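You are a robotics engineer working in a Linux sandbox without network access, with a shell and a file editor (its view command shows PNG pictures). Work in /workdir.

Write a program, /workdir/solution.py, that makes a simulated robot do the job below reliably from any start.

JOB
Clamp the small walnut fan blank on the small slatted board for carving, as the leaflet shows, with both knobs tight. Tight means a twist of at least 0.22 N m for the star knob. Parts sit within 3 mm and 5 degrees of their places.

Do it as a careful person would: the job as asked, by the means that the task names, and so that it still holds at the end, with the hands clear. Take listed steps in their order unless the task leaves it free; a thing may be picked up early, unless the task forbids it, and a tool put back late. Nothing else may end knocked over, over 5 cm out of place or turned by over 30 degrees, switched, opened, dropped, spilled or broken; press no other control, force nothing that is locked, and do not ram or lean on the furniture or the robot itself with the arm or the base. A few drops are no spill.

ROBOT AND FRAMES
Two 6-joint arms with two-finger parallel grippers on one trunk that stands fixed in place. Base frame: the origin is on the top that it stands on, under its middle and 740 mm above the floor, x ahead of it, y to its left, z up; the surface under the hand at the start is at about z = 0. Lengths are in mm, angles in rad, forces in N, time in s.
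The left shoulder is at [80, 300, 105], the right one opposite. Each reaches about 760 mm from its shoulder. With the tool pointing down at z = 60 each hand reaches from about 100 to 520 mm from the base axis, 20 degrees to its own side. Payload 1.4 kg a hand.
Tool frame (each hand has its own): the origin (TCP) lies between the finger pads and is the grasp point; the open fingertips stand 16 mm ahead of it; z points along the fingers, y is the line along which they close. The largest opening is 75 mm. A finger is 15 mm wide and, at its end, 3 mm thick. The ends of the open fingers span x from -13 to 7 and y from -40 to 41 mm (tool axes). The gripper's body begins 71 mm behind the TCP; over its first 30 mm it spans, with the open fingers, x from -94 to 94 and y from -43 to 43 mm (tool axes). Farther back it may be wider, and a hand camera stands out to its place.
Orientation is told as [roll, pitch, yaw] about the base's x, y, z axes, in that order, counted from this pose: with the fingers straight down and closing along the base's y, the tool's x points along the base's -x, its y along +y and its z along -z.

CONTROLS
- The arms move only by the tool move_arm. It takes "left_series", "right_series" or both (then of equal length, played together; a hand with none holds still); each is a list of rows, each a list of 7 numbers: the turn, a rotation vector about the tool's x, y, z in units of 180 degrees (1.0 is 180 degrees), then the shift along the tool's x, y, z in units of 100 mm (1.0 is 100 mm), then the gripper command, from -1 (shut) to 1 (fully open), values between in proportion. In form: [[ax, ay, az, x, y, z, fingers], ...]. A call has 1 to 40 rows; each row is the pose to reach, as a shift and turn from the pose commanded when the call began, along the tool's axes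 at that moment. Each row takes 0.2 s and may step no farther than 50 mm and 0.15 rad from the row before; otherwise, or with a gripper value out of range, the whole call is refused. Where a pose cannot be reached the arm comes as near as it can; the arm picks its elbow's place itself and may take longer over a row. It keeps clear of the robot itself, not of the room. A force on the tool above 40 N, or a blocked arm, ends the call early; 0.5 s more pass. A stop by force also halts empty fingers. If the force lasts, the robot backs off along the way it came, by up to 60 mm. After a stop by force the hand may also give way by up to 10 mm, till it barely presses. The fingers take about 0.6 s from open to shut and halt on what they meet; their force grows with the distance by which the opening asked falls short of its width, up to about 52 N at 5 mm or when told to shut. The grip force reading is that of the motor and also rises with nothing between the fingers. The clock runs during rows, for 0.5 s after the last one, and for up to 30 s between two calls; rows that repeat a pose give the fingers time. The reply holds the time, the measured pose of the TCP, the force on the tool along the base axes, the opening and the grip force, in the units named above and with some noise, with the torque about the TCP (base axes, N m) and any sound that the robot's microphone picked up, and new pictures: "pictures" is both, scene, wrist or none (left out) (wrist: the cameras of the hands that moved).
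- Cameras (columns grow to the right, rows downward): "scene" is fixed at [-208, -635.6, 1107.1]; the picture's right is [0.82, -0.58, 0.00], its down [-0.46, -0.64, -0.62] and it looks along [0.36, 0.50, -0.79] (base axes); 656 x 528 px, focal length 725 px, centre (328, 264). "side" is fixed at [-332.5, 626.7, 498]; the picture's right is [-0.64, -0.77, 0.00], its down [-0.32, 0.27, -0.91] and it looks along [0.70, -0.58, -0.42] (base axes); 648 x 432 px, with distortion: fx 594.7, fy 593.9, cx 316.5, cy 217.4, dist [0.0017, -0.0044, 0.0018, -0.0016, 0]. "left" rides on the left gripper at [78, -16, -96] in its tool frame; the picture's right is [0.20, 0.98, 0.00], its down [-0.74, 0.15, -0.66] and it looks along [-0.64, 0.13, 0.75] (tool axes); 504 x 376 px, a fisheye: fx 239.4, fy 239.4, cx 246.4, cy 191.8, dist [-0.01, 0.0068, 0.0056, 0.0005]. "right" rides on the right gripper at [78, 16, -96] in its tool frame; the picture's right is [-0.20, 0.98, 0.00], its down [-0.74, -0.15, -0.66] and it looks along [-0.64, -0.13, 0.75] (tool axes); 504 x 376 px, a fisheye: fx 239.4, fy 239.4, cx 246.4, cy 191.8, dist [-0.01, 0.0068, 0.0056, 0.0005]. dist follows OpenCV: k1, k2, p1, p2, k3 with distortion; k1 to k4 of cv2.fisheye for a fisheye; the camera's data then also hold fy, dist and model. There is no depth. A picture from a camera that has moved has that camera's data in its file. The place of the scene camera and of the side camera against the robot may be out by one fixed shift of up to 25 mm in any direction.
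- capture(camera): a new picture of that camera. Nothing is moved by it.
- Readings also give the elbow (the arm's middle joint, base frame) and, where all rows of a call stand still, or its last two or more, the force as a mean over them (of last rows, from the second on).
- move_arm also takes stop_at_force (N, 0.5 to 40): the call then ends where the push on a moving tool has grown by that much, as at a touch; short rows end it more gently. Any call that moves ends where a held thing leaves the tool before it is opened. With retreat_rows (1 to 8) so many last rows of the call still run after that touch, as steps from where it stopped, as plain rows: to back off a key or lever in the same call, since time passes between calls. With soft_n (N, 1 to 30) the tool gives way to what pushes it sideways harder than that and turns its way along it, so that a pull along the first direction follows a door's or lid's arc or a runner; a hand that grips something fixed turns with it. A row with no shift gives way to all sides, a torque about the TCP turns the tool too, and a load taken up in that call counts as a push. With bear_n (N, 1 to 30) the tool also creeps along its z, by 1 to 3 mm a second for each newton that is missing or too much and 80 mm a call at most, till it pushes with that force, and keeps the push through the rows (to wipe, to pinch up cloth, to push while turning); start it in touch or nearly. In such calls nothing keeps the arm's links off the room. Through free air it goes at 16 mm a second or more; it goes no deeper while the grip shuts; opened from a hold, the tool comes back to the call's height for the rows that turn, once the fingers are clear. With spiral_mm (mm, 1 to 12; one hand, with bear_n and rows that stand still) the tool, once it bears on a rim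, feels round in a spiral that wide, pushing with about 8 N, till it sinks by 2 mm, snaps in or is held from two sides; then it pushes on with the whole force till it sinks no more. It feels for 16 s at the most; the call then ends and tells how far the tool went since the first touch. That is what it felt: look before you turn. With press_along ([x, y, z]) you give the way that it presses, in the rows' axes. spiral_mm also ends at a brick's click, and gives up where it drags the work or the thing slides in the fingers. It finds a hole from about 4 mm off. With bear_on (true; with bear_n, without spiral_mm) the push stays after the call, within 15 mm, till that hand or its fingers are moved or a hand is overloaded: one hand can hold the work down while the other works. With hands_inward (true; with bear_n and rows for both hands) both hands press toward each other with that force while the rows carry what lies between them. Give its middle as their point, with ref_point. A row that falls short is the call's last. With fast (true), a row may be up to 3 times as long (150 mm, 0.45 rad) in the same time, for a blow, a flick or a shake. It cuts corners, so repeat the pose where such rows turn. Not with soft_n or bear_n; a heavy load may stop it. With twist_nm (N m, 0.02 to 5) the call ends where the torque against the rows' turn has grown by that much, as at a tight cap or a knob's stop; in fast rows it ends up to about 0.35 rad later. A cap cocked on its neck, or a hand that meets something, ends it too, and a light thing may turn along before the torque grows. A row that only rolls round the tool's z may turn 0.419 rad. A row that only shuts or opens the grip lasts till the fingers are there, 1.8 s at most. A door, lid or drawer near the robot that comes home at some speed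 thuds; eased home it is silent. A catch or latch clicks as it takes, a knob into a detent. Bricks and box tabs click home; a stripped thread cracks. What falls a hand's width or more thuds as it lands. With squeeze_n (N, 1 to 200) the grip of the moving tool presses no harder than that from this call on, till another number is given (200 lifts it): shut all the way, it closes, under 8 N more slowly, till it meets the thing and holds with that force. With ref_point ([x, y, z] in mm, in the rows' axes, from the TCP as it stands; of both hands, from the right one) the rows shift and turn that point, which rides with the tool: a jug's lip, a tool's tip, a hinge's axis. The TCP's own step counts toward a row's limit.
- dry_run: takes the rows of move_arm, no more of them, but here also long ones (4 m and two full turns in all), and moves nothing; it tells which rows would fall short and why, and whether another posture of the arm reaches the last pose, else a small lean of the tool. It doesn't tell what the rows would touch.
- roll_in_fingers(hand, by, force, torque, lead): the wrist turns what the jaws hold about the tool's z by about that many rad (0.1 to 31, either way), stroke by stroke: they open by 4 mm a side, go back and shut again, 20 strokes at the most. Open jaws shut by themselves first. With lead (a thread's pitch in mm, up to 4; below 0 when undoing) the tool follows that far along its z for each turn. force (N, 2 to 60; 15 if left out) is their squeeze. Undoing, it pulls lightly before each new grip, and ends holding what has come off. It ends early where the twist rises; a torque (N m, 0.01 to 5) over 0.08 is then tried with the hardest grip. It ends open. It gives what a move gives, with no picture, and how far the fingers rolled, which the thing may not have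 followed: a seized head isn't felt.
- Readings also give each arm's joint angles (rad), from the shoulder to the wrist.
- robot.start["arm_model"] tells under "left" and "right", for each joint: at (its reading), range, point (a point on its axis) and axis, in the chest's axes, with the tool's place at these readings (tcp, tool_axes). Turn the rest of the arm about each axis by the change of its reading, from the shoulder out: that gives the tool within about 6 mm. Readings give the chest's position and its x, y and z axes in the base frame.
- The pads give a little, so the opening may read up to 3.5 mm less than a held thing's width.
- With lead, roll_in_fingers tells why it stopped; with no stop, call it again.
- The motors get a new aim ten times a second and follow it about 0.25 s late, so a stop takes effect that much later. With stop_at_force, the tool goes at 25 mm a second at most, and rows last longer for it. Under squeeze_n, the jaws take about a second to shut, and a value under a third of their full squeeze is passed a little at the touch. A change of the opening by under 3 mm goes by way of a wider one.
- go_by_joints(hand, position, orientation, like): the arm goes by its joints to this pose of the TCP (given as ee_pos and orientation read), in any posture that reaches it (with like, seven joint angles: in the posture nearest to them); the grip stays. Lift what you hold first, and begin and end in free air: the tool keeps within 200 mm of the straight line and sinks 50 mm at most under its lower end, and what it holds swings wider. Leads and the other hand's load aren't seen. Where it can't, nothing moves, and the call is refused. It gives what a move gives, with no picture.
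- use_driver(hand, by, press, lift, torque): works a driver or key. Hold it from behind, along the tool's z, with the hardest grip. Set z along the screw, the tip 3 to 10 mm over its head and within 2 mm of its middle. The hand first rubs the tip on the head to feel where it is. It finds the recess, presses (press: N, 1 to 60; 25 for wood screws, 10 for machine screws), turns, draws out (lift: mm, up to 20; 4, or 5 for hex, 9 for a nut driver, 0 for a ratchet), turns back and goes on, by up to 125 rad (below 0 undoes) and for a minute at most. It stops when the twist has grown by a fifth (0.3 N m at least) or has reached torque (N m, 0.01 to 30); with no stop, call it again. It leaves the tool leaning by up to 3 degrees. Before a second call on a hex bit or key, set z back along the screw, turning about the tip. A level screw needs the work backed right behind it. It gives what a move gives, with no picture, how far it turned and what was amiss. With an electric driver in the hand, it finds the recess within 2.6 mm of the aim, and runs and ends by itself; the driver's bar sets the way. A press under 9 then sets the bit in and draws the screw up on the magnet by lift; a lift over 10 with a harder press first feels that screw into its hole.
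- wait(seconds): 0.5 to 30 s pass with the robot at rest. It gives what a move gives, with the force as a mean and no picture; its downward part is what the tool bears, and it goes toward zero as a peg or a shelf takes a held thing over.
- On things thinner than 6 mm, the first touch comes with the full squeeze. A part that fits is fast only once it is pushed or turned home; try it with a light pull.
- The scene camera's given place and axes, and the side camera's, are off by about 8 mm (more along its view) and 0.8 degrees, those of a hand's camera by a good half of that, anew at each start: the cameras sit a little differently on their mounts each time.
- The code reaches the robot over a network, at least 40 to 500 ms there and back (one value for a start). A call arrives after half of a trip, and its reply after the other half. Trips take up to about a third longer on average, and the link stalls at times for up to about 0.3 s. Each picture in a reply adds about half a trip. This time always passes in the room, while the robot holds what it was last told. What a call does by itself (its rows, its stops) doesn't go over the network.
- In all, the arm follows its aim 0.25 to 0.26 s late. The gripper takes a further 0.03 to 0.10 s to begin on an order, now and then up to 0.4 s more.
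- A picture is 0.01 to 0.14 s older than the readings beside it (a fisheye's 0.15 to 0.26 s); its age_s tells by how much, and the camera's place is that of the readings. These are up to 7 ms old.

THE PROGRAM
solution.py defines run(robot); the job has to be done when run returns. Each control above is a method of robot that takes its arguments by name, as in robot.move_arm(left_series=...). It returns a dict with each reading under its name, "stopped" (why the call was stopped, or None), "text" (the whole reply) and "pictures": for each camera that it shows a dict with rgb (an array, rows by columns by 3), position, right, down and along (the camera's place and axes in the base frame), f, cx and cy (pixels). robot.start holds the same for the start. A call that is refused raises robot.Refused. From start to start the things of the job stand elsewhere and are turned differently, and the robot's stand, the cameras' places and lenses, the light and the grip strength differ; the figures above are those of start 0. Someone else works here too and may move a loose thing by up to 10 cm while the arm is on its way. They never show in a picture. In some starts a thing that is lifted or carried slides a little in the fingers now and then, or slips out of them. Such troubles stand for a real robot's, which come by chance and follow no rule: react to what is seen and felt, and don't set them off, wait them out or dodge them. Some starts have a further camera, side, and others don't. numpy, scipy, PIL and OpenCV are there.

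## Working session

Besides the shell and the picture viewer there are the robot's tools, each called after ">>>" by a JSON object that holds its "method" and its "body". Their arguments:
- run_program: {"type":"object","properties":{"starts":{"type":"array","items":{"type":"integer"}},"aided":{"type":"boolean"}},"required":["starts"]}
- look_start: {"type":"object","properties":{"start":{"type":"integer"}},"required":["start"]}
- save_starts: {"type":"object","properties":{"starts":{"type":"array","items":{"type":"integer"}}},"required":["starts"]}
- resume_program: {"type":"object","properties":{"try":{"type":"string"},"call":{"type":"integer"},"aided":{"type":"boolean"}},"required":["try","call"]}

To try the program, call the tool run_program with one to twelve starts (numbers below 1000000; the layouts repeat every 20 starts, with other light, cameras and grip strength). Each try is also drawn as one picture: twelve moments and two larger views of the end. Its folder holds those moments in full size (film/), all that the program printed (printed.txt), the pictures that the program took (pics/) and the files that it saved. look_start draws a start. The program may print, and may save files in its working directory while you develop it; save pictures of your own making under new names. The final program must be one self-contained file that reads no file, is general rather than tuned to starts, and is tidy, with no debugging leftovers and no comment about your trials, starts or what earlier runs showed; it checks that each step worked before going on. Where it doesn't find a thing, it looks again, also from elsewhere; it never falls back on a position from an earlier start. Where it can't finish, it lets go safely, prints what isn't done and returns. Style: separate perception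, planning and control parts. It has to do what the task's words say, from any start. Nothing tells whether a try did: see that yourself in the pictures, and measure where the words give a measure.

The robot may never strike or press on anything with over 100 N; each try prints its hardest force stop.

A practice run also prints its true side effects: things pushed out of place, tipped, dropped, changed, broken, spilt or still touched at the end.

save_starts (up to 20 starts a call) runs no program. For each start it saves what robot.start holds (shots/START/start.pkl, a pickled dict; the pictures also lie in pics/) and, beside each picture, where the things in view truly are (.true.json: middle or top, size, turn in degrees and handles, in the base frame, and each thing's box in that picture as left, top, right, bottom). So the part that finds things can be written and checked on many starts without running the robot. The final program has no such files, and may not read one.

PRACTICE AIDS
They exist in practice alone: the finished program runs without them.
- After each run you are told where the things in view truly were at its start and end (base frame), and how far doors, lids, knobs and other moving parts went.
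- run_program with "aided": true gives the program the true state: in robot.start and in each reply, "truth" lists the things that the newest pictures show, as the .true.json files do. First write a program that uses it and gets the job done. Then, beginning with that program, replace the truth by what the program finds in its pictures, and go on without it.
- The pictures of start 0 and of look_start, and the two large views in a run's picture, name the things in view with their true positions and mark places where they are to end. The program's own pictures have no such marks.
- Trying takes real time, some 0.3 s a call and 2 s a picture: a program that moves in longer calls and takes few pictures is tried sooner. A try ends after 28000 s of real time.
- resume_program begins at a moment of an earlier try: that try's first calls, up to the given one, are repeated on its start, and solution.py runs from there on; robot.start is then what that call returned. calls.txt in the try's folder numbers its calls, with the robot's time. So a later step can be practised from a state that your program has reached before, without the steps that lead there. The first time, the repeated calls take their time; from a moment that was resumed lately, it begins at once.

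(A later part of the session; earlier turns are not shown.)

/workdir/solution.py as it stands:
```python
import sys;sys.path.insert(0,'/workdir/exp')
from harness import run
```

```bash
cd /workdir && cat build.py && python3 build.py && sed -n 1,480p solution.py
```

```text
"concatenates src/ into solution.py; 'dev' writes the harness stub instead"
import sys,glob,re
HEAD='''"""Clamps the small walnut fan blank on the small slatted board, as the leaflet shows.

The steps are: three bench dogs into the brass bushes, the blank between the dogs and the
fence, a clamp on each stud with its toe on the blank, and a star knob screwed tight on each
clamp. All things are found with the hands' cameras, by fitting their shapes to the pictures.
"""

'''
if sys.argv[1:]==['dev']:
    open('/workdir/solution.py','w').write("import sys;sys.path.insert(0,'/workdir/exp')\nfrom harness import run\n")
else:
    out=[]
    for f in sorted(glob.glob('/workdir/src/?_*.py')):
        out.append(re.sub(r'^from ._\w+ import \*\n+','',open(f).read()).strip('\n'))
    open('/workdir/solution.py','w').write(HEAD+'\n\n\n'.join(out)+'\n')
import runpy,dis,builtins,types
runpy.run_path('/workdir/solution.py')['run']
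# undefined global names
src='\n'.join(re.sub(r'^from ._\w+ import \*\n+','',open(f).read()) for f in sorted(glob.glob('/workdir/src/?_*.py')))
code=compile(src,'all','exec');m=types.ModuleType('all_');sys.modules['all_']=m;exec(code,vars(m))
def walk(c):
    for i in dis.get_instructions(c):
        if i.opname=='LOAD_GLOBAL' and i.argval not in vars(m) and not hasattr(builtins,i.argval):print('UNDEFINED',i.argval,c.co_name)
    for k in c.co_consts:
        if isinstance(k,types.CodeType):walk(k)
walk(code);print('built ok')
built ok
"""Clamps the small walnut fan blank on the small slatted board, as the leaflet shows.

The steps are: three bench dogs into the brass bushes, the blank between the dogs and the
fence, a clamp on each stud with its toe on the blank, and a star knob screwed tight on each
clamp. All things are found with the hands' cameras, by fitting their shapes to the pictures.
"""

import itertools
from dataclasses import dataclass, replace
from functools import cache, cached_property, partial

import cv2
import numpy as np
from scipy import ndimage
from scipy.spatial import ConvexHull
from scipy.spatial.transform import Rotation

# =============================================================================
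# Geometry: rigid poses and the arms' kinematics (mm, rad)
# =============================================================================

HANDS = ("left", "right")
OTHER_HAND = {"left": "right", "right": "left"}
SIDE = {"left": 1.0, "right": -1.0}
EX, EY, EZ = np.eye(3)
TOOL_DOWN = np.diag([-1.0, 1.0, -1.0])


def unit(v):
    v = np.asarray(v, float)
    return v / np.maximum(np.linalg.norm(v, axis=-1, keepdims=True), 1e-12)


def wrap(angle, period=2 * np.pi):
    return (angle + period / 2) % period - period / 2


def rot(vector):
    return cv2.Rodrigues(np.asarray(vector, float))[0]


def rotvec(R):
    return Rotation.from_matrix(R[:3, :3]).as_rotvec()


def frame(R=None, p=(0, 0, 0)):
    T = np.eye(4)
    if R is not None:
        T[:3, :3] = R
    T[:3, 3] = p
    return T


def inv(T):
    return frame(T[:3, :3].T, -T[:3, :3].T @ T[:3, 3])


def apply(T, points):
    return np.asarray(points, float) @ T[:3, :3].T + T[:3, 3]


def flat_pose(x, y, yaw, z=0.0):
    return frame(rot(EZ * yaw), (x, y, z))


def yaw_of(T):
    return np.arctan2(T[1, 0], T[0, 0])


def shifted(T, shift):
    return frame(T[:3, :3], T[:3, 3] + shift)


def angle_between(a, b):
    return np.arccos(np.clip(unit(a) @ unit(b), -1, 1))


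def step_pose(step):
    """The pose for a small step: three shifts, then a rotation vector."""
    return frame(rot(step[3:6]), step[:3])


def pose_step(T):
    return np.r_[T[:3, 3], rotvec(T)]


def carry_step(T):
    """The matrix that carries a small step from the frame T into its parent."""
    R = T[:3, :3]
    return np.block([[R, np.cross(T[:3, 3], R.T).T], [np.zeros((3, 3)), R]])


def tool_pose(position, angles):
    return frame(Rotation.from_euler("xyz", angles).as_matrix() @ TOOL_DOWN, position)


def tool_angles(T):
    return Rotation.from_matrix(T[:3, :3] @ TOOL_DOWN).as_euler("xyz")


ARM_BASE = {hand: np.array([60.0, 300.0 * SIDE[hand], 105.0]) for hand in HANDS}
SHOULDER_OUT, UPPER_ARM, FOREARM, FOREARM_BEND = 20.0, 264.0, 252.24, 0.24017
WRIST_LINK, TOOL_OFFSET = 74.0, np.array([44.0, 0.0, 166.2])
JOINT_LOW = np.array([-2.58, -1.535, 0.035, -1.535, -1.535, -2.059])
JOINT_HIGH = np.array([2.58, 2.059, 3.054, 1.535, 1.535, 2.059])
JOINT_AXES = (2, 1, 1, 1, 0, 2)


def hinge(axis, angle, origin):
    """The frame at origin, turned about its axis of that number by one angle or by many."""
    T = np.zeros(np.shape(angle) + (4, 4)) + frame(None, origin)
    i, j = (axis + 1) % 3, (axis + 2) % 3
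    T[..., i, i] = T[..., j, j] = np.cos(angle)
    T[..., j, i], T[..., i, j] = np.sin(angle), -np.sin(angle)
    return T


def link_frames(hand, q):
    """The frames after each of the six joints, then the tool's, for one posture or many."""
    origins = (ARM_BASE[hand], EX * SHOULDER_OUT, EZ * UPPER_ARM, rot(-EY * FOREARM_BEND) @ EZ * FOREARM,
               EZ * WRIST_LINK, np.zeros(3))
    steps = map(hinge, JOINT_AXES, np.moveaxis(q, -1, 0), origins)
    return list(itertools.accumulate([*steps, frame(None, TOOL_OFFSET)], np.matmul))


def forward(hand, q):
    return link_frames(hand, q)[-1]


def inverse(hand, T):
    """Elbow-up joint angles for one tool pose or many; NaN where the arm is too short."""
    R = T[..., :3, :3]
    x, y, z = np.moveaxis(T[..., :3, 3] - R @ TOOL_OFFSET - ARM_BASE[hand], -1, 0)
    swing = np.arctan2(y, x)
    cos, sin = np.cos(swing)[..., None], np.sin(swing)[..., None]
    ahead, across = cos * R[..., 0, :] + sin * R[..., 1, :], cos * R[..., 1, :] - sin * R[..., 0, :]
    pitch = np.arctan2(ahead[..., 2], R[..., 2, 2]) % (2 * np.pi)
    lean = -np.arcsin(np.clip(across[..., 2], -1, 1))
    roll = np.arctan2(across[..., 0], across[..., 1])
    out = np.hypot(x, y) - SHOULDER_OUT - WRIST_LINK * np.sin(pitch)
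    up = z - WRIST_LINK * np.cos(pitch)
    cosine = (out ** 2 + up ** 2 - UPPER_ARM ** 2 - FOREARM ** 2) / (2 * UPPER_ARM * FOREARM)
    bend = np.arccos(np.where(np.abs(cosine) < 1, cosine, np.nan))
    shoulder = np.arctan2(out, up) - np.arctan2(FOREARM * np.sin(bend), UPPER_ARM + FOREARM * cosine)
    elbow = bend + FOREARM_BEND
    return np.stack([swing, shoulder, elbow, pitch - shoulder - elbow, lean, roll], -1)


# =============================================================================
# Models: the colours and shapes of the things and of the gripper
# =============================================================================

# Bounds of log(R/G), log(B/G) and log brightness, all against the bench top.
MATERIALS = {
    "wood": ((-0.085, 0.16), (-0.20, 0.10), (-1.2, 1.2)),
    "board": ((-0.20, -0.04), (0.13, 0.32), (-2.5, -0.15)),
    "brass": ((-0.10, 0.06), (-0.45, -0.12), (-0.9, 0.9)),
    "walnut": ((-0.02, 0.16), (0.085, 0.25), (-1.9, 0.0)),
    "purple": ((-0.11, 0.25), (0.36, 1.10), (-2.3, 0.3)),
    "amber": ((0.03, 0.40), (-1.80, -0.40), (-1.4, 0.9)),
    "felt": ((-0.33, -0.15), (0.19, 0.38), (-1.2, 0.2)),
    "paper": ((-0.19, -0.02), (0.11, 0.30), (-0.3, 0.9)),
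    "green cloth": ((-0.55, -0.25), (0.02, 0.22), (-2.2, 0.1)),
    "blue cloth": ((-0.80, -0.35), (0.39, 0.80), (-1.8, 0.5)),
    "yellow cloth": ((-0.10, 0.10), (-1.50, -0.25), (-1.4, 0.9)),
}
MATERIAL_NAMES = list(MATERIALS)
MATERIAL_BOUNDS = np.array(list(MATERIALS.values()), np.float32)
SMOOTH, CREASE, PAINTED, GROOVE = range(4)


class Solid:
    """A convex body."""

    def __init__(self, vertices):
        vertices = np.asarray(vertices, float).reshape(-1, 3)
        hull = ConvexHull(vertices)
        self.vertices = vertices[hull.vertices]
        self.planes = np.unique(hull.equations.round(4), axis=0)
        self.centre = (self.vertices.min(0) + self.vertices.max(0)) / 2
        self.radius = np.linalg.norm(self.vertices - self.centre, axis=1).max()

    def distance(self, points):
        """Signed distance; it errs on the short side off edges and corners."""
        return (points @ self.planes[:, :3].T + self.planes[:, 3]).max(-1)

    def skin(self, spacing):
        """Points spread over the surface."""
        mix = np.array([(i, j, 24 - i - j) for i in range(25) for j in range(25 - i)]) / 24
        points = (mix @ self.vertices[ConvexHull(self.vertices).simplices]).reshape(-1, 3)
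        points = points[np.argsort(-np.linalg.norm(points - self.centre, axis=1))]
        return points[np.unique(points // spacing, axis=0, return_index=True)[1]]

    def hides(self, eye, points, margin):
        """Which sight lines pass through the body when it is grown by margin."""
        a = self.planes[:, :3] @ eye + self.planes[:, 3] - margin
        b = points @ self.planes[:, :3].T + self.planes[:, 3] - margin
        crossing = a / np.where(np.abs(a - b) < 1e-9, 1e-9, a - b)
        enter = np.where(a > 0, np.where(b < 0, crossing, 2.0), 0.0).max(1)
        leave = np.where((a <= 0) & (b > 0), crossing, 1.0).min(1)
        return enter < leave


def circle(radius, count=24, centre=(0, 0)):
    angles = np.arange(count) * 2 * np.pi / count
    return np.c_[np.cos(angles), np.sin(angles)] * np.reshape(radius, (-1, 1)) + centre


def rectangle(x0, x1, y0, y1):
    return np.array([[x0, y0], [x1, y0], [x1, y1], [x0, y1]], float)


def at_height(outline, z):
    return np.c_[outline, np.full(len(outline), float(z))]


def prism(outline, z0, z1):
    return np.array([at_height(outline, z0), at_height(outline, z1)])


def box(x0, x1, y0, y1, z0, z1):
    return prism(rectangle(x0, x1, y0, y1), z0, z1)


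def turned(profile, count=24):
    return np.array([at_height(circle(radius, count), z) for radius, z in profile])


class Shape:
    """A rigid thing: convex solids, and sample points on the edges that a camera may see.

    A row of edges holds the point, the tangent, the normals of the two faces that meet
    there, the outward (or darker) direction, the kind of edge and the material.
    """

    def __init__(self):
        self.solids = []
        self.edges = np.zeros((0, 17))

    def _add_edge(self, a, b, normals, outward, kind, material, spacing):
        count = max(1, round(np.linalg.norm(b - a) / spacing))
        points = a + (b - a) * ((np.arange(count)[:, None] + 0.5) / count)
        rest = np.r_[unit(b - a), *normals, unit(outward), kind, MATERIAL_NAMES.index(material)]
        self.edges = np.vstack([self.edges, np.c_[points, np.tile(rest, (count, 1))]])

    def add_body(self, rings, material, spacing, pieces=None):
        """A body through anticlockwise rings, lowest first; pieces if it is not convex."""
        ahead = np.roll(rings, -1, axis=1)
        walls = unit(np.cross(ahead[1:] - rings[:-1], rings[1:] - ahead[:-1]))
        cap = np.broadcast_to(unit(np.cross(rings[0], ahead[0]).sum(0)), rings[:1].shape)
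        faces = np.concatenate([-cap, walls, cap])
        for k, i in np.ndindex(rings.shape[:2]):
            meetings = [(ahead[k, i], faces[k, i], faces[k + 1, i])]
            if k + 1 < len(rings):
                meetings.append((rings[k + 1, i], walls[k, i - 1], walls[k, i]))
            for end, one, other in meetings:
                kind = CREASE if one @ other < 0.5 else SMOOTH
                self._add_edge(rings[k, i], end, (one, other), one + other, kind, material, spacing)
        return self.add_solids(*(pieces or [rings]))

    def add_solids(self, *pieces):
        self.solids += [Solid(piece) for piece in pieces]
        return self

    def add_border(self, path, normal, spacing, kind=PAINTED):
        """A line on a face that is darker on its right-hand side."""
        for a, b in zip(path[:-1], path[1:]):
            self._add_edge(a, b, (normal, normal), np.cross(b - a, normal), kind, "wood", spacing)
        return self

    def add_disc(self, centre, radius, up=1, dark=True):
        """The rim of a dark or light disc on a face that looks up or down."""
        ring = at_height(circle(radius * 1.01, 20, centre[:2]), centre[2])
        return self.add_border(np.vstack([ring, ring[:1]])[::-up if dark else up], EZ * up, 10)

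    @cached_property
    def vertices(self):
        return np.vstack([solid.vertices for solid in self.solids])

    @cached_property
    def centre(self):
        return (self.vertices.min(0) + self.vertices.max(0)) / 2

    @cached_property
    def radius(self):
        return np.linalg.norm(self.vertices - self.centre, axis=1).max()

    def distance(self, points):
        return np.min([solid.distance(points) for solid in self.solids], axis=0)

    def hides(self, eye, points, margin):
        return np.any([solid.hides(eye, points, margin) for solid in self.solids], axis=0)

    def edges_seen_from(self, eye):
        """The edge rows in sight, and which of them lie on an outline."""
        sight = unit(eye - self.edges[:, :3])
        one, other = (sight * self.edges[:, 6:9]).sum(1), (sight * self.edges[:, 9:12]).sum(1)
        outline = one * other < 0
        inner = (np.minimum(one, other) > 0.2) & (self.edges[:, 15] != SMOOTH)
        index = np.flatnonzero(outline | inner)
        index = index[~self.hides(eye, self.edges[index, :3] + 0.3 * self.edges[index, 12:15]
                                  + 0.3 * sight[index], -0.05)]
        return self.edges[index], outline[index]


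# The board's frame: x along the fence, y from the fence toward the bushes, z from the bench.
BOARD_TOP, FENCE_TOP, STUD_TOP = 27.0, 39.1, 68.5
FENCE_FACE = -55.2
FAN_CENTRE = np.array([0.0, -54.5])
BUSHES = [FAN_CENTRE + 112.9 * np.array([np.sin(a), np.cos(a)]) for a in np.radians([0, -38, 38])]
STUDS = [np.array([-113.2, -23.1]), np.array([113.2, -23.1])]


def board_shape():
    shape = Shape().add_body(box(-160, 160, -88.4, 88.4, 0, BOARD_TOP), "board", 10)
    shape.edges = shape.edges[shape.edges[:, 2] > BOARD_TOP - 1]
    shape.edges[:, 15] = SMOOTH
    shape.add_body(box(-105.1, 105.1, FENCE_FACE - 21.8, FENCE_FACE, BOARD_TOP, FENCE_TOP), "wood", 5)
    for bush in BUSHES:
        shape.add_disc([*bush, BOARD_TOP + 0.7], 12.6, dark=False).add_disc([*bush, BOARD_TOP + 0.7], 7.0)
    for middle in np.arange(-77, 78, 14):
        groove = at_height(rectangle(-148, 148, middle - 3.3, middle + 3.3), BOARD_TOP - 0.2)
        shape.add_border(groove[[1, 0]], EZ, 25, GROOVE).add_border(groove[[3, 2]], EZ, 25, GROOVE)
    return shape.add_solids(*[prism(circle(4.5, 8, stud), BOARD_TOP, STUD_TOP) for stud in STUDS])


DOG_PEG, DOG_LENGTH = 18.0, 38.0


def dog_shape():
    """Its frame lies at the peg's end, with z toward the head."""
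    shape = Shape().add_body(turned([(5.4, 0), (6.75, 2), (6.75, DOG_PEG + 1)]), "wood", 2.5)
    return shape.add_body(turned([(12, DOG_PEG + 0.2), (12, DOG_LENGTH - 2.2), (10.8, DOG_LENGTH)]), "wood", 2.5)


CLAMP_HEIGHT, CLAMP_BAR = 33.7, 11.4


def clamp_shape():
    """Its frame lies under the hole at the level of the heel's sole, with x toward the toe."""
    back, front, toe, half, under = -35.7, -20.3, 45.7, 10.75, CLAMP_HEIGHT - CLAMP_BAR
    side = [(back, 0), (front, 0), (front, under), (toe, under), (toe, CLAMP_HEIGHT), (back, CLAMP_HEIGHT)]
    rings = np.array([[(x, y, z) for x, z in side] for y in (half, -half)], float)
    pieces = [box(back, toe, -half, half, under, CLAMP_HEIGHT), box(back, front, -half, half, 0, under + 1)]
    shape = Shape().add_body(rings, "purple", 4, pieces)
    return shape.add_disc([0, 0, CLAMP_HEIGHT], 4.3).add_disc([0, 0, under], 4.3, up=-1)


KNOB_HUB, KNOB_HEIGHT = 12.8, 26.2


def knob_shape():
    """Its frame lies in the mouth of the thread, with z toward the star and x through a lobe."""
    star, bevel = 16.45 + 1.83 * np.cos(np.arange(48) * np.pi / 4), 1.15
    rings = turned([(star - bevel, KNOB_HUB), (star, KNOB_HUB + bevel),
                    (star, KNOB_HEIGHT - bevel), (star - bevel, KNOB_HEIGHT)], 48)
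    spokes = [rings[:, (np.arange(48) - k + 2) % 24 <= 4] for k in (0, 8, 16)]
    shape = Shape().add_body(rings, "amber", 3, spokes + [rings[:, 4::8]])
    return shape.add_body(turned([(9.1, 0), (9.1, KNOB_HUB + 1)]), "amber", 2.5).add_disc([0, 0, 0], 4, up=-1)


FAN_INNER, FAN_OUTER, FAN_HEIGHT = 44.0, 100.0, 21.7


def fan_shape():
    """Its frame lies on the underside at the centre of the arcs, with y toward their middle."""
    inner, outer, top, angles = FAN_INNER, FAN_OUTER, FAN_HEIGHT, np.linspace(0, np.pi, 49)
    arc = np.c_[np.cos(angles), np.sin(angles)]
    pieces = [prism(np.vstack([arc[k:k + 9:2] * outer, arc[[k, k + 8]] * (inner + 1.6)]), 0, top)
              for k in range(0, 48, 8)]
    return Shape().add_body(prism(np.vstack([arc * outer, arc[::-2] * inner]), 0, top), "walnut", 5, pieces)


TRAY_TOP = 9.0


def tray_shape(half_x, half_y, *blocks):
    felt = at_height(rectangle(3 - half_x, half_x - 3, 3 - half_y, half_y - 3), TRAY_TOP)
    shape = Shape().add_border(felt[[0, 3, 2, 1, 0]], EZ, 10)
    for block in blocks:
        shape.add_body(block, "wood", 6)
    return shape.add_solids(box(-half_x, half_x, -half_y, half_y, 0, TRAY_TOP - 1))


def leaflet_shape():
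    """Its frame lies in the middle of its front foot, with y toward its back."""
    side = [(0, 0), (193, 0), (135, 265)]
    return Shape().add_body(np.array([[(x, y, z) for y, z in side] for x in (-210, 210)], float), "paper", 10)


FULL_OPENING = 75.0


def finger_pieces(side, opening):
    """A finger in the tool's frame: the tapering blade and the broad root."""
    sections = [(-4, 3, 16.5), (-20, 7, 0), (-40, 16, -20), (-60, 23, -33), (-93, 27, -42), (-93, 28, -60)]
    rings = np.array([at_height(rectangle(back, 7, 0, thick), z) for back, thick, z in sections])
    rings[..., 1] = side * (rings[..., 1] + opening / 2)
    return [rings[:2], rings[1:4], rings[3:]]


def finger_outline():
    """The edges of the open fingers that the hand's camera sees against the room."""
    front = np.c_[np.full(7, 6.5), [3.0, 4.0, 5.5, 6.7, 9.3, 13.65, 17.75], [14, 8, 0, -8, -16, -26, -36]]
    tip = np.array([[5, 0.7, 17.35], [5, 1.5, 17.35]])
    back = np.c_[[-27, -20.8, -13.5, -6], np.zeros(4), [-14, -4, 6, 14]]
    shape = Shape().add_solids(palm_pieces()[1])
    for side, (path, spacing) in itertools.product((1, -1), ((front, 1.5), (tip, 0.25), (back, 1.5))):
        shape.add_border(((path + EY * FULL_OPENING / 2) * [1, side, 1])[::side], unit([1, 0, -1]), spacing)
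    return shape


def palm_pieces():
    return [box(-95, 9, -44, 44, -82, -56), prism(circle(30, 8, (-44, 0)), -195, -80)]


CAMERA_MOUNT = {"left": frame(rot([-0.59962, -0.48808, 1.30386]), (78.3, -16.1, -96.0)),
                "right": frame(rot([-0.51495, -0.63255, 1.69009]), (78.3, 16.1, -96.0))}
BOARD = board_shape()
LEAFLET = leaflet_shape()
TRAYS = (tray_shape(110, 100, box(-85, 85, -88, -54, TRAY_TOP, 28)),
         tray_shape(95, 70, box(-6, 20, 22, 48, TRAY_TOP, 31), box(-6, 20, -48, -22, TRAY_TOP, 31)))


@dataclass(eq=False)
class Kind:
    """One kind of loose part.

    folds counts the turns about its z that look alike, downs are the directions in its frame
    on which it can rest, and places are its poses on the board when the job is done. Coming
    down, it first meets the board's fittings at entry above its place. In each pair of
    settlings, the part set down the first way tips a little and rests the second way.
    leanings are further downs in which other things may prop it up.
    """
    name: str
    shape: Shape
    material: str
    folds: int
    downs: tuple
    places: list
    entry: float
    settlings: tuple = ()
    leanings: tuple = ()

    def middle(self, pose):
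        return apply(pose, self.shape.centre)

    @cached_property
    def spins(self):
        return np.array([flat_pose(0, 0, k * 2 * np.pi / self.folds) for k in range(self.folds)])

    @cached_property
    def tallest(self):
        return max(np.ptp(self.shape.vertices @ unit(down)) for down in self.downs)

    def resting(self, down):
        """The pose in which it lies that way down on the level z = 0, with its middle over the origin."""
        R = Rotation.align_vectors([-EZ], [down])[0].as_matrix()
        return frame(R, -np.r_[(R @ self.shape.centre)[:2], (self.shape.vertices @ R[2]).min()])

    def headings(self, down, count):
        """The resting pose at count headings, less those that look alike."""
        distinct = count if any(down[:2]) else max(count // self.folds, 1)
        return [flat_pose(0, 0, k * 2 * np.pi / count) @ self.resting(down) for k in range(distinct)]


FREE_THREAD, THREAD_PITCH = STUD_TOP - BOARD_TOP - CLAMP_HEIGHT, 1.25
DOG = Kind("bench dog", dog_shape(), "wood", 24, ((0, 0, -1), (0, 0, 1), (1, 0, 0)),
           [flat_pose(*bush, 0, BOARD_TOP - DOG_PEG) for bush in BUSHES], DOG_PEG,
           (((1, 0, 0.42), (1, 0, 0)),), ((1, 0, -1), (1, 0, 0.42)))
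FAN = Kind("fan blank", fan_shape(), "walnut", 1, ((0, 0, -1),), [flat_pose(*FAN_CENTRE, 0, BOARD_TOP)],
           DOG_LENGTH - DOG_PEG)
CLAMP = Kind("clamp", clamp_shape(), "purple", 1, ((0.32, 0, -0.95), (0, 1, 0), (0, -1, 0), (0, 0, 1), (-1, 0, 0)),
             [flat_pose(*stud, yaw, BOARD_TOP) for stud, yaw in zip(STUDS, (0, np.pi))], FREE_THREAD + CLAMP_BAR,
             leanings=((0, 0, -1), (0.5, 0, -0.87)))
KNOB = Kind("star knob", knob_shape(), "amber", 6, ((0, 0, -1), (0, 0, 1), (0, 0.88, -0.47), (0, 1, 0)),
            [flat_pose(*stud, 0, BOARD_TOP + CLAMP_HEIGHT) for stud in STUDS], FREE_THREAD,
            (((0, 0.3, -1), (0, 0, -1)), ((0, 1, 0.18), (0, 1, 0))))
```

```bash
cd /workdir && cat src/c_vision.py src/d_calibration.py
```

```text
from b_models import *

# =============================================================================
# Perception: pictures, and fitting shapes to them
# =============================================================================


def sample(image, pixels):
    """Bilinear samples of an image at an array of (column, row) pairs."""
    flat = np.asarray(pixels, np.float32).reshape(-1, 2)
    padded = np.zeros((-(-max(len(flat), 1) // 1000), 1000, 2), np.float32)
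    padded.reshape(-1, 2)[:len(flat)] = flat
    values = cv2.remap(image, padded, None, cv2.INTER_LINEAR).reshape(-1, *image.shape[2:])
    return values[:len(flat)].reshape(np.shape(pixels)[:-1] + image.shape[2:])


def log_colour(rgb):
    red, green, blue = np.moveaxis(np.log(rgb + 4), -1, 0)
    return np.stack([red - green, blue - green, green], -1)


def likeness(colour, bounds):
    """From 0 to 1, how well colours lie within a material's bounds; glare, their fourth value, bleaches them."""
    glare = colour[..., 3]
    inside = [np.minimum(colour[..., k] - bounds[..., k, 0] + below * glare,
                         bounds[..., k, 1] - colour[..., k] + above * glare) / softness
              for k, (softness, below, above) in enumerate(((0.04, 0.1, 0), (0.05, 0, 0.09), (0.25, 0, 0)))]
    return np.clip(np.min(inside, axis=0) + 0.5, 0, 1)


def bench_colour(pictures):
    """The colour of the bench top as one camera renders it."""
    colours = np.concatenate([log_colour(cv2.blur(p["rgb"].astype(np.float32), (3, 3))[::4, ::4]).reshape(-1, 3)
                              for p in pictures])
    warmth = colours[:, 0] - colours[:, 1]
    bright = colours[:, 2] > np.percentile(colours[:, 2], 50)
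    return np.median(colours[bright & (warmth > 0.25) & (warmth < 0.9)], axis=0)


class View:
    """One picture of a hand's fisheye camera; pose is the best estimate of where it stood."""

    def __init__(self, hand, picture, joints, swing_lag, opening, bench):
        self.hand, self.picture, self.opening, self.bench = hand, picture, opening, bench
        self.joints, self.swing_lag = joints, swing_lag
        self.mount = CAMERA_MOUNT[hand]
        self.pose = forward(hand, joints) @ self.mount
        self.focal = np.array([picture["f"], picture["fy"]])
        self.middle = np.array([picture["cx"], picture["cy"]])
        self.size = picture["rgb"].shape[:2]

    @property
    def eye(self):
        return self.pose[:3, 3]

    @property
    def tool(self):
        return self.pose @ inv(self.mount)

    def _bend(self, angle):
        return angle * np.polyval([*self.picture["dist"][::-1], 1], angle ** 2)

    def lens(self, points):
        """The pixels of points given in the camera's frame."""
        across = np.maximum(np.hypot(points[..., 0], points[..., 1]), 1e-9)
        scale = self._bend(np.arctan2(across, points[..., 2])) / across
        return self.middle + self.focal * points[..., :2] * scale[..., None]

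    def project(self, points):
        return self.lens(apply(inv(self.pose), points))

    def on_level(self, pixels, z):
        """Where the sight lines through pixels meet a level plane."""
        offset = (np.asarray(pixels, float) - self.middle) / self.focal
        table = np.linspace(0, 1.6, 200)
        angle = np.interp(np.linalg.norm(offset, axis=-1, keepdims=True), self._bend(table), table)
        rays = np.concatenate([unit(offset) * np.sin(angle), np.cos(angle)], -1) @ self.pose[:3, :3].T
        return self.eye + rays * ((z - self.eye[2]) / np.minimum(rays[..., 2:], -0.02))

    @cached_property
    def image(self):
        return cv2.GaussianBlur(self.picture["rgb"].astype(np.float32), (0, 0), 0.7)

    @cached_property
    def colour(self):
        smooth = cv2.GaussianBlur(self.image, (0, 0), 0.6)
        return np.dstack([log_colour(smooth) - np.float32(self.bench), np.clip((smooth[..., 0] - 225) / 25, 0, 1)])

    def material(self, *names):
        return np.max([likeness(self.colour, np.float32(MATERIALS[name])) for name in names], axis=0) * self.free

    @cached_property
    def free(self):
        """1 where the picture shows the room, 0 on the gripper and beyond the lens's rim."""
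        mask = np.zeros(self.size, np.uint8)
        cv2.circle(mask, tuple(int(c) for c in self.middle), int(self.focal[0] * 1.07), 1, -1)
        mask[[0, -1]] = mask[:, [0, -1]] = 0
        for piece in finger_pieces(1, self.opening) + finger_pieces(-1, self.opening) + palm_pieces()[:1]:
            corners = apply(inv(self.mount), piece.reshape(-1, 3))
            between = (corners[:, None] + corners[None]).reshape(-1, 3) / 2
            cv2.fillConvexPoly(mask, cv2.convexHull(self.lens(between).astype(np.int32)), 0)
        return cv2.erode(mask, np.ones((7, 7), np.uint8)).astype(np.float32)

    def free_of(self, things):
        """Like free, but also 0 on and closely round (shape, pose) pairs."""
        mask = np.ones(self.size, np.uint8)
        for shape, pose in things:
            for solid in shape.solids:
                cv2.fillConvexPoly(mask, cv2.convexHull(self.project(apply(pose, solid.vertices)).astype(np.int32)), 0)
        return self.free * cv2.erode(mask, np.ones((7, 7), np.uint8))

    @cached_property
    def grain(self):
        """The direction of edges as a doubled-angle vector whose length saturates with contrast."""
        bright = np.log(self.image + 15)
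        gx, gy = (cv2.Sobel(bright, -1, *order) / 8 for order in ((1, 0), (0, 1)))
        vector = np.dstack([(gx * gx - gy * gy).mean(2), (2 * gx * gy).mean(2)])
        vector /= (gx * gx + gy * gy).mean(2, keepdims=True) + 0.022 ** 2
        return cv2.GaussianBlur(vector, (0, 0), 0.6)

    def place(self, pose, mount):
        self.pose = pose
        if np.abs(mount - self.mount).max() > 0.5:
            vars(self).pop("free", None)
        self.mount = mount


@dataclass
class Trace:
    """The edges of a shape as one view should show them."""
    edges: np.ndarray
    outline: np.ndarray
    pixels: np.ndarray
    normals: np.ndarray

    def __getitem__(self, keep):
        return Trace(self.edges[keep], self.outline[keep], self.pixels[keep], self.normals[keep])


def trace(view, shape, pose):
    local = inv(view.pose) @ pose
    eye = inv(local)[:3, 3]
    edges, outline = shape.edges_seen_from(eye)
    points = edges[:, :3]
    beside = points[outline] + 1.5 * edges[outline, 12:15]
    outline[outline] = ~shape.hides(eye, eye + 3 * (beside - eye), 0) if shape.radius < 120 else True
    pixels, ahead, outward = view.lens(apply(local, np.array([points, points + 0.2 * edges[:, 3:6],
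                                                               points + 0.2 * edges[:, 12:15]])))
    normals = unit(ahead - pixels) @ [[0, 1], [-1, 0]]
    normals *= np.sign((normals * (outward - pixels)).sum(1, keepdims=True))
    return Trace(edges, outline, pixels, normals)


def visible_trace(view, shape, pose, others=(), masked=True):
    """The trace without what the gripper or other (shape, pose) pairs cover."""
    full = trace(view, shape, pose)
    keep = sample(view.free, full.pixels) > 0.9 if masked else np.ones(len(full.pixels), bool)
    for other, other_pose in others:
        keep &= ~other.hides(apply(inv(other_pose), view.eye), apply(inv(other_pose) @ pose, full.edges[:, :3]), 1.5)
    return full[keep], keep.sum() / max(len(keep), 1)


def find_edges(view, line, reach):
    """For each point of a trace, the offset (px) of the likeliest edge across it, and its strength."""
    steps = np.arange(-reach - 2.5, reach + 2.6, 0.5)
    across = line.pixels[:, None] + line.normals[:, None] * steps[:, None]
    along = line.normals[:, None] @ [[0, 1], [-1, 0]]
    profile = sum(sample(view.image, across + k * along) for k in (-1, 0, 1)) / 3
    drop = (profile[:, 3:-5] - profile[:, 5:-3]) / (np.sqrt(profile.mean((1, 2), keepdims=True) + 15) * 11)
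    contrast = np.sqrt((drop ** 2).mean(2))
    own = likeness(sample(view.colour, across), MATERIAL_BOUNDS[line.edges[:, 16].astype(int), None])
    fitting = own[:, :-8] * np.where(line.outline[:, None], 1 - 0.6 * own[:, 8:], own[:, 8:])
    marked = line.edges[:, 15] >= PAINTED
    contrast[marked], fitting[marked] = np.maximum(drop[marked].mean(2), 0), 1
    before, here, after = contrast[:, :-2], contrast[:, 1:-1], contrast[:, 2:]
    nearness = np.exp(-0.5 * (steps[5:-5] / reach) ** 2)
    merit = np.sqrt(here) * (here >= before) * (here > after) * (0.1 + fitting[:, 1:-1]) * nearness
    best = np.arange(len(merit)), merit.argmax(1)
    bend = np.minimum(before[best] - 2 * here[best] + after[best], -1e-9)
    offset = steps[5:-5][best[1]] + 0.25 * np.clip((before[best] - after[best]) / bend, -1, 1)
    strength = np.clip(here[best] / 0.02 - 0.4, 0, 1) * (merit[best] > 0) * np.clip(0.3 + 2 * fitting[:, 1:-1][best], 0, 1)
    return offset, strength


@dataclass
class Fit:
    """Of the count of edge points in sight, support were met closely and rough_support roughly."""
    pose: np.ndarray
    count: float
    support: float
    rough_support: float
    information: np.ndarray

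    @property
    def quality(self):
        return self.support / max(self.count, 10)

    @property
    def rough_quality(self):
        return self.rough_support / max(self.count, 10)

    @property
    def evidence(self):
        """The quality, discounted where little of the shape is in sight."""
        return self.support / (self.count + 100)


def fit_shape(shape, pose, views, prior, reaches=(5, 4, 3, 2, 2), others=(), slack=0.8, masked=True):
    """Moves a shape until its edges lie on those in the views.

    prior maps a pose to residuals in units of their spread; slack (px) is how far each
    view as a whole may be out. The information refers to a step in the shape's frame.
    """
    drift = np.zeros(2 * len(views))
    for reach in reaches:
        rows, misses, strengths = [], [], []
        for k, view in enumerate(views):
            line, _ = visible_trace(view, shape, pose, others, masked)
            if reach > 2.5:
                line = line[line.edges[:, 15] != GROOVE]
            local, points = inv(view.pose) @ pose, line.edges[:, :3]
            moved = np.array([points + 0.01 * axis for axis in np.eye(3)]
                             + [points + 1e-4 * np.cross(axis, points) for axis in np.eye(3)])
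            slope = ((view.lens(apply(local, moved)) - line.pixels) * line.normals).sum(2).T
            block = np.zeros((len(points), 6 + len(drift)))
            block[:, :6] = slope / np.repeat([0.01, 1e-4], 3)
            block[:, 6 + 2 * k:8 + 2 * k] = line.normals
            line.pixels = line.pixels + drift[2 * k:2 * k + 2]
            offset, strength = find_edges(view, line, reach)
            trust = np.where(line.outline | (line.edges[:, 15] == PAINTED), 1.0, 0.4)
            rows.append(block)
            misses.append(offset)
            strengths.append(np.c_[strength, trust])
        A, miss, (strength, trust) = np.vstack(rows), np.concatenate(misses), np.vstack(strengths).T
        base = prior(pose)
        P = np.zeros((len(base) + len(drift), A.shape[1]))
        P[:len(base), :6] = np.array([prior(pose @ step_pose(1e-4 * axis)) - base for axis in np.eye(6)]).T / 1e-4
        P[len(base):, 6:] = np.eye(len(drift)) / slack
        pull = P.T @ np.r_[base, drift / slack]
        step = np.zeros(A.shape[1])
        for scale in (0.6 * reach, 0.35 * reach, 0.22 * reach):
            weight = strength * trust / (1 + ((A @ step - miss) / scale) ** 2) / max(0.8, scale) ** 2
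            normal = A.T @ (A * weight[:, None])
            step = np.linalg.solve(normal + P.T @ P + 1e-6 * np.eye(len(step)), A.T @ (weight * miss) - pull)
        pose, drift = pose @ step_pose(step[:6]), drift + step[6:]
    support, rough = ((strength * trust * np.exp(-0.5 * ((A @ step - miss) / width) ** 2)).sum() for width in (0.7, 1.8))
    return Fit(pose, trust.sum(), support, rough, normal[:6, :6])


def near(pose, spread, about=None):
    """A prior that holds a pose near this one; spread is along the axes of the frame `about`."""
    link = np.eye(4) if about is None else inv(pose) @ about
    home = inv(pose @ link)
    return lambda other: pose_step(home @ other @ link) / spread
from c_vision import *

# =============================================================================
# Perception: where the arms, their cameras and the board truly are
# =============================================================================

LINK_MASSES = ((1, (0, 0, 130), 1.2), (2, (-30, 0, 130), 1.0), (3, (0, 0, 50), 0.45),
               (4, (0, 0, 20), 0.4), (5, (10, 0, 80), 0.7))


def gravity_torques(hand, q):
    frames = link_frames(hand, q)
    torques = np.zeros(np.shape(q))
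    for link, centre, mass in LINK_MASSES:
        weight_at = frames[link] @ [*centre, 1]
        for joint in range(1, link + 1):
            arm, axis = weight_at - frames[joint][..., 3], frames[joint][..., JOINT_AXES[joint]]
            torques[..., joint] += 9.81e-3 * mass * (arm[..., 0] * axis[..., 1] - arm[..., 1] * axis[..., 0])
    return torques


class ArmModel:
    """How an arm departs from its readings.

    The values are four groups of six: the step of its base, its joints' offsets, their give
    (backlash of the first joint, sag of the others) and the step of the camera's mount.
    """

    USUAL = np.r_[0, 0, 0, 0, -0.014, 0, np.zeros(6), -0.002, 0.001, 0.0008, 0.007, 0.0125, 0.0015, np.zeros(6)]
    SPREAD = np.r_[12, 6, 5, 0.005, 0.006, 0.005, np.radians([1, 0.8, 0.7, 2, 2, 2.7]),
                   0.001, 0.001, 0.001, 0.004, 0.005, 0.005, 4, 4, 4, 0.006, 0.006, 0.006]

    def __init__(self, hand):
        self.hand = hand
        self.values = self.USUAL.copy()

    @property
    def base(self):
        origin = frame(None, ARM_BASE[self.hand])
        return origin @ step_pose(self.values[:6]) @ inv(origin)

    @property
    def mount(self):
        return CAMERA_MOUNT[self.hand] @ step_pose(self.values[18:])

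    def _strain(self, q, swing_lag):
        return gravity_torques(self.hand, q) + [swing_lag, 0, 0, 0, 0, 0]

    def _error(self, q, swing_lag):
        return self.values[6:12] + self.values[12:18] * self._strain(q, swing_lag)

    def tool(self, q, swing_lag=0.0):
        return self.base @ forward(self.hand, q + self._error(q, swing_lag))

    def rough_joints(self, tools):
        return inverse(self.hand, inv(self.base) @ tools) - self.values[6:12]

    def joints(self, tool, swing_lag=0.0):
        """The readings at which the tool truly has this pose."""
        rough = self.rough_joints(tool)
        return rough + self.values[6:12] - self._error(np.nan_to_num(rough), swing_lag)

    def slopes(self, q, swing_lag, end):
        """How a frame that rides on the tool steps, in its own axes, with the first 18 values."""
        frames = link_frames(self.hand, q + self._error(q, swing_lag))
        back = inv(frames[-1] @ end)
        turns = np.array([carry_step(back @ link)[:, 3 + axis] for link, axis in zip(frames, JOINT_AXES)]).T
        return np.c_[carry_step(back @ frame(None, ARM_BASE[self.hand])), turns, turns * self._strain(q, swing_lag)]


def root_weight(information, spread):
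    """Whitens a measured step that has this information and a further independent spread."""
    covariance = np.linalg.inv(information + 1e-6 * np.eye(6)) + np.diag(np.square(spread))
    return np.linalg.inv(np.linalg.cholesky(covariance))


def board_marks():
    """Points on and around the board, with positive weights where it is dark."""
    groups = [(at_height(circle(radius, 10, bush), BOARD_TOP), weight)
              for bush in BUSHES for radius, weight in ((9.7, -1.5), (17, 1.5))]
    line = np.linspace(-1, 1, 16)[:, None]
    for half_x, y0, y1, z, weight in ((100, -72, -60, FENCE_TOP, -1), (116, -86, -44, BOARD_TOP + 6, 1),
                                      (150, -80, 80, BOARD_TOP, 0.5), (175, -105, 105, BOARD_TOP / 2, -0.5)):
        corners = at_height(rectangle(-half_x, half_x, y0, y1), z)
        groups += [(((a + b) + (b - a) * line)[::1 if a[1] == b[1] else 2] / 2, weight)
                   for a, b in zip(corners, np.roll(corners, 1, 0))]
    return np.vstack([g for g, _ in groups]), np.concatenate([np.full(len(g), w) for g, w in groups])


def align_board(view, board):
    """The board's pose after a search over all the ways in which the camera may be turned."""
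    points, weights = board_marks()
    angles = np.radians(np.arange(-7, 7.1))
    turns = Rotation.from_rotvec(list(itertools.product(angles, angles, angles[1::2]))).as_matrix()
    darkness = cv2.GaussianBlur(2 * view.material("board") - view.free, (0, 0), 1.2)
    scores = sample(darkness, view.lens(apply(inv(view.pose) @ board, points) @ turns.transpose(0, 2, 1))) @ weights
    return view.pose @ frame(turns[scores.argmax()]) @ inv(view.pose) @ board


@dataclass
class Sighting:
    """The board's pose in the frame of one view's camera."""
    view: View
    board: np.ndarray
    information: np.ndarray
    support: float


def sight_board(view, board, spread, others=(), reaches=(7, 5, 3, 2, 2)):
    fit = fit_shape(BOARD, board, [view], near(board, np.repeat(spread, 3), view.pose), reaches, others, slack=0.01)
    if fit.support < 25 or fit.quality < 0.53:
        return None
    to_board = carry_step(inv(fit.pose) @ view.pose)
    return Sighting(view, inv(view.pose) @ fit.pose, to_board.T @ fit.information @ to_board, fit.support)


class Calibration:
    """Both arms' models and the board's place, fitted to every sighting of the board."""

    def __init__(self, rest_joints):
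        self.arms = {hand: ArmModel(hand) for hand in HANDS}
        self.rest_joints = rest_joints
        self.fingers = {}
        self.sightings = []
        self.board = np.eye(4)

    def place(self, view):
        arm = self.arms[view.hand]
        view.place(arm.tool(view.joints, view.swing_lag) @ arm.mount, arm.mount)
        return view

    def measure_mount(self, views):
        """Finds the open fingers in one hand's views, which tells how its camera sits."""
        blend = np.percentile([view.picture["rgb"] for view in views], 70, axis=0)
        view = View(views[0].hand, dict(views[0].picture, rgb=blend), views[0].joints, 0, FULL_OPENING, views[0].bench)
        view.pose, outline, tool = np.eye(4), finger_outline(), inv(view.mount)
        prior = near(tool, ArmModel.SPREAD[18:], np.eye(4))
        fit = max((fit_shape(outline, shifted(tool, (x, y, 0)), [view], prior, (10, 7, 5, 3, 2), slack=0.01, masked=False)
                   for x, y in itertools.product((-6, 0, 6), repeat=2)), key=lambda fit: fit.support)
        to_tool = carry_step(inv(fit.pose))
        weight = root_weight(to_tool.T @ fit.information @ to_tool, np.repeat([0.2, 0.001], 3))
        self.fingers[view.hand] = fit.pose, weight
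        self.solve()

    def _equations(self, tolerance):
        """Yields the hand, the slopes for its values, those for the board and the misses, all whitened."""
        for hand, arm in self.arms.items():
            yield hand, np.diag(1 / arm.SPREAD), 0, (arm.USUAL - arm.values) / arm.SPREAD
            q = self.rest_joints[hand]
            slopes = np.c_[arm.slopes(q, 0, np.eye(4)), np.zeros((6, 6))]
            yield hand, slopes[:3] / 3, 0, (inv(arm.tool(q)) @ forward(hand, q))[:3, 3] / 3
        for hand, (tool, weight) in self.fingers.items():
            yield hand, np.c_[np.zeros((6, 18)), weight], 0, weight @ pose_step(inv(tool @ self.arms[hand].mount))
        for sighting in self.sightings:
            view = self.place(sighting.view)
            expected = inv(view.pose) @ self.board
            miss = pose_step(expected @ inv(sighting.board))
            weight = root_weight(sighting.information, np.repeat([0.5, 0.002], 3))
            weight /= np.sqrt(1 + np.sum((weight @ miss) ** 2) / tolerance ** 2)
            slopes = np.c_[self.arms[view.hand].slopes(view.joints, view.swing_lag, view.mount), np.eye(6)]
            yield view.hand, weight @ slopes, -weight @ carry_step(expected)[:, [0, 1, 5]], weight @ miss

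    def solve(self, tolerances=(5, 5)):
        for tolerance in tolerances:
            rows, misses = [], []
            for hand, slopes, sliding, miss in self._equations(tolerance):
                block = np.zeros((len(miss), 51))
                block[:, 24 * HANDS.index(hand):][:, :24] = slopes
                block[:, 48:] = sliding
                rows.append(block)
                misses.append(miss)
            A = np.vstack(rows)
            step = np.linalg.solve(A.T @ A + 1e-6 * np.eye(A.shape[1]), A.T @ np.concatenate(misses))
            for arm, change in zip(self.arms.values(), step[:48].reshape(2, 24)):
                arm.values += change
            self.board = self.board @ flat_pose(*step[48:])
```

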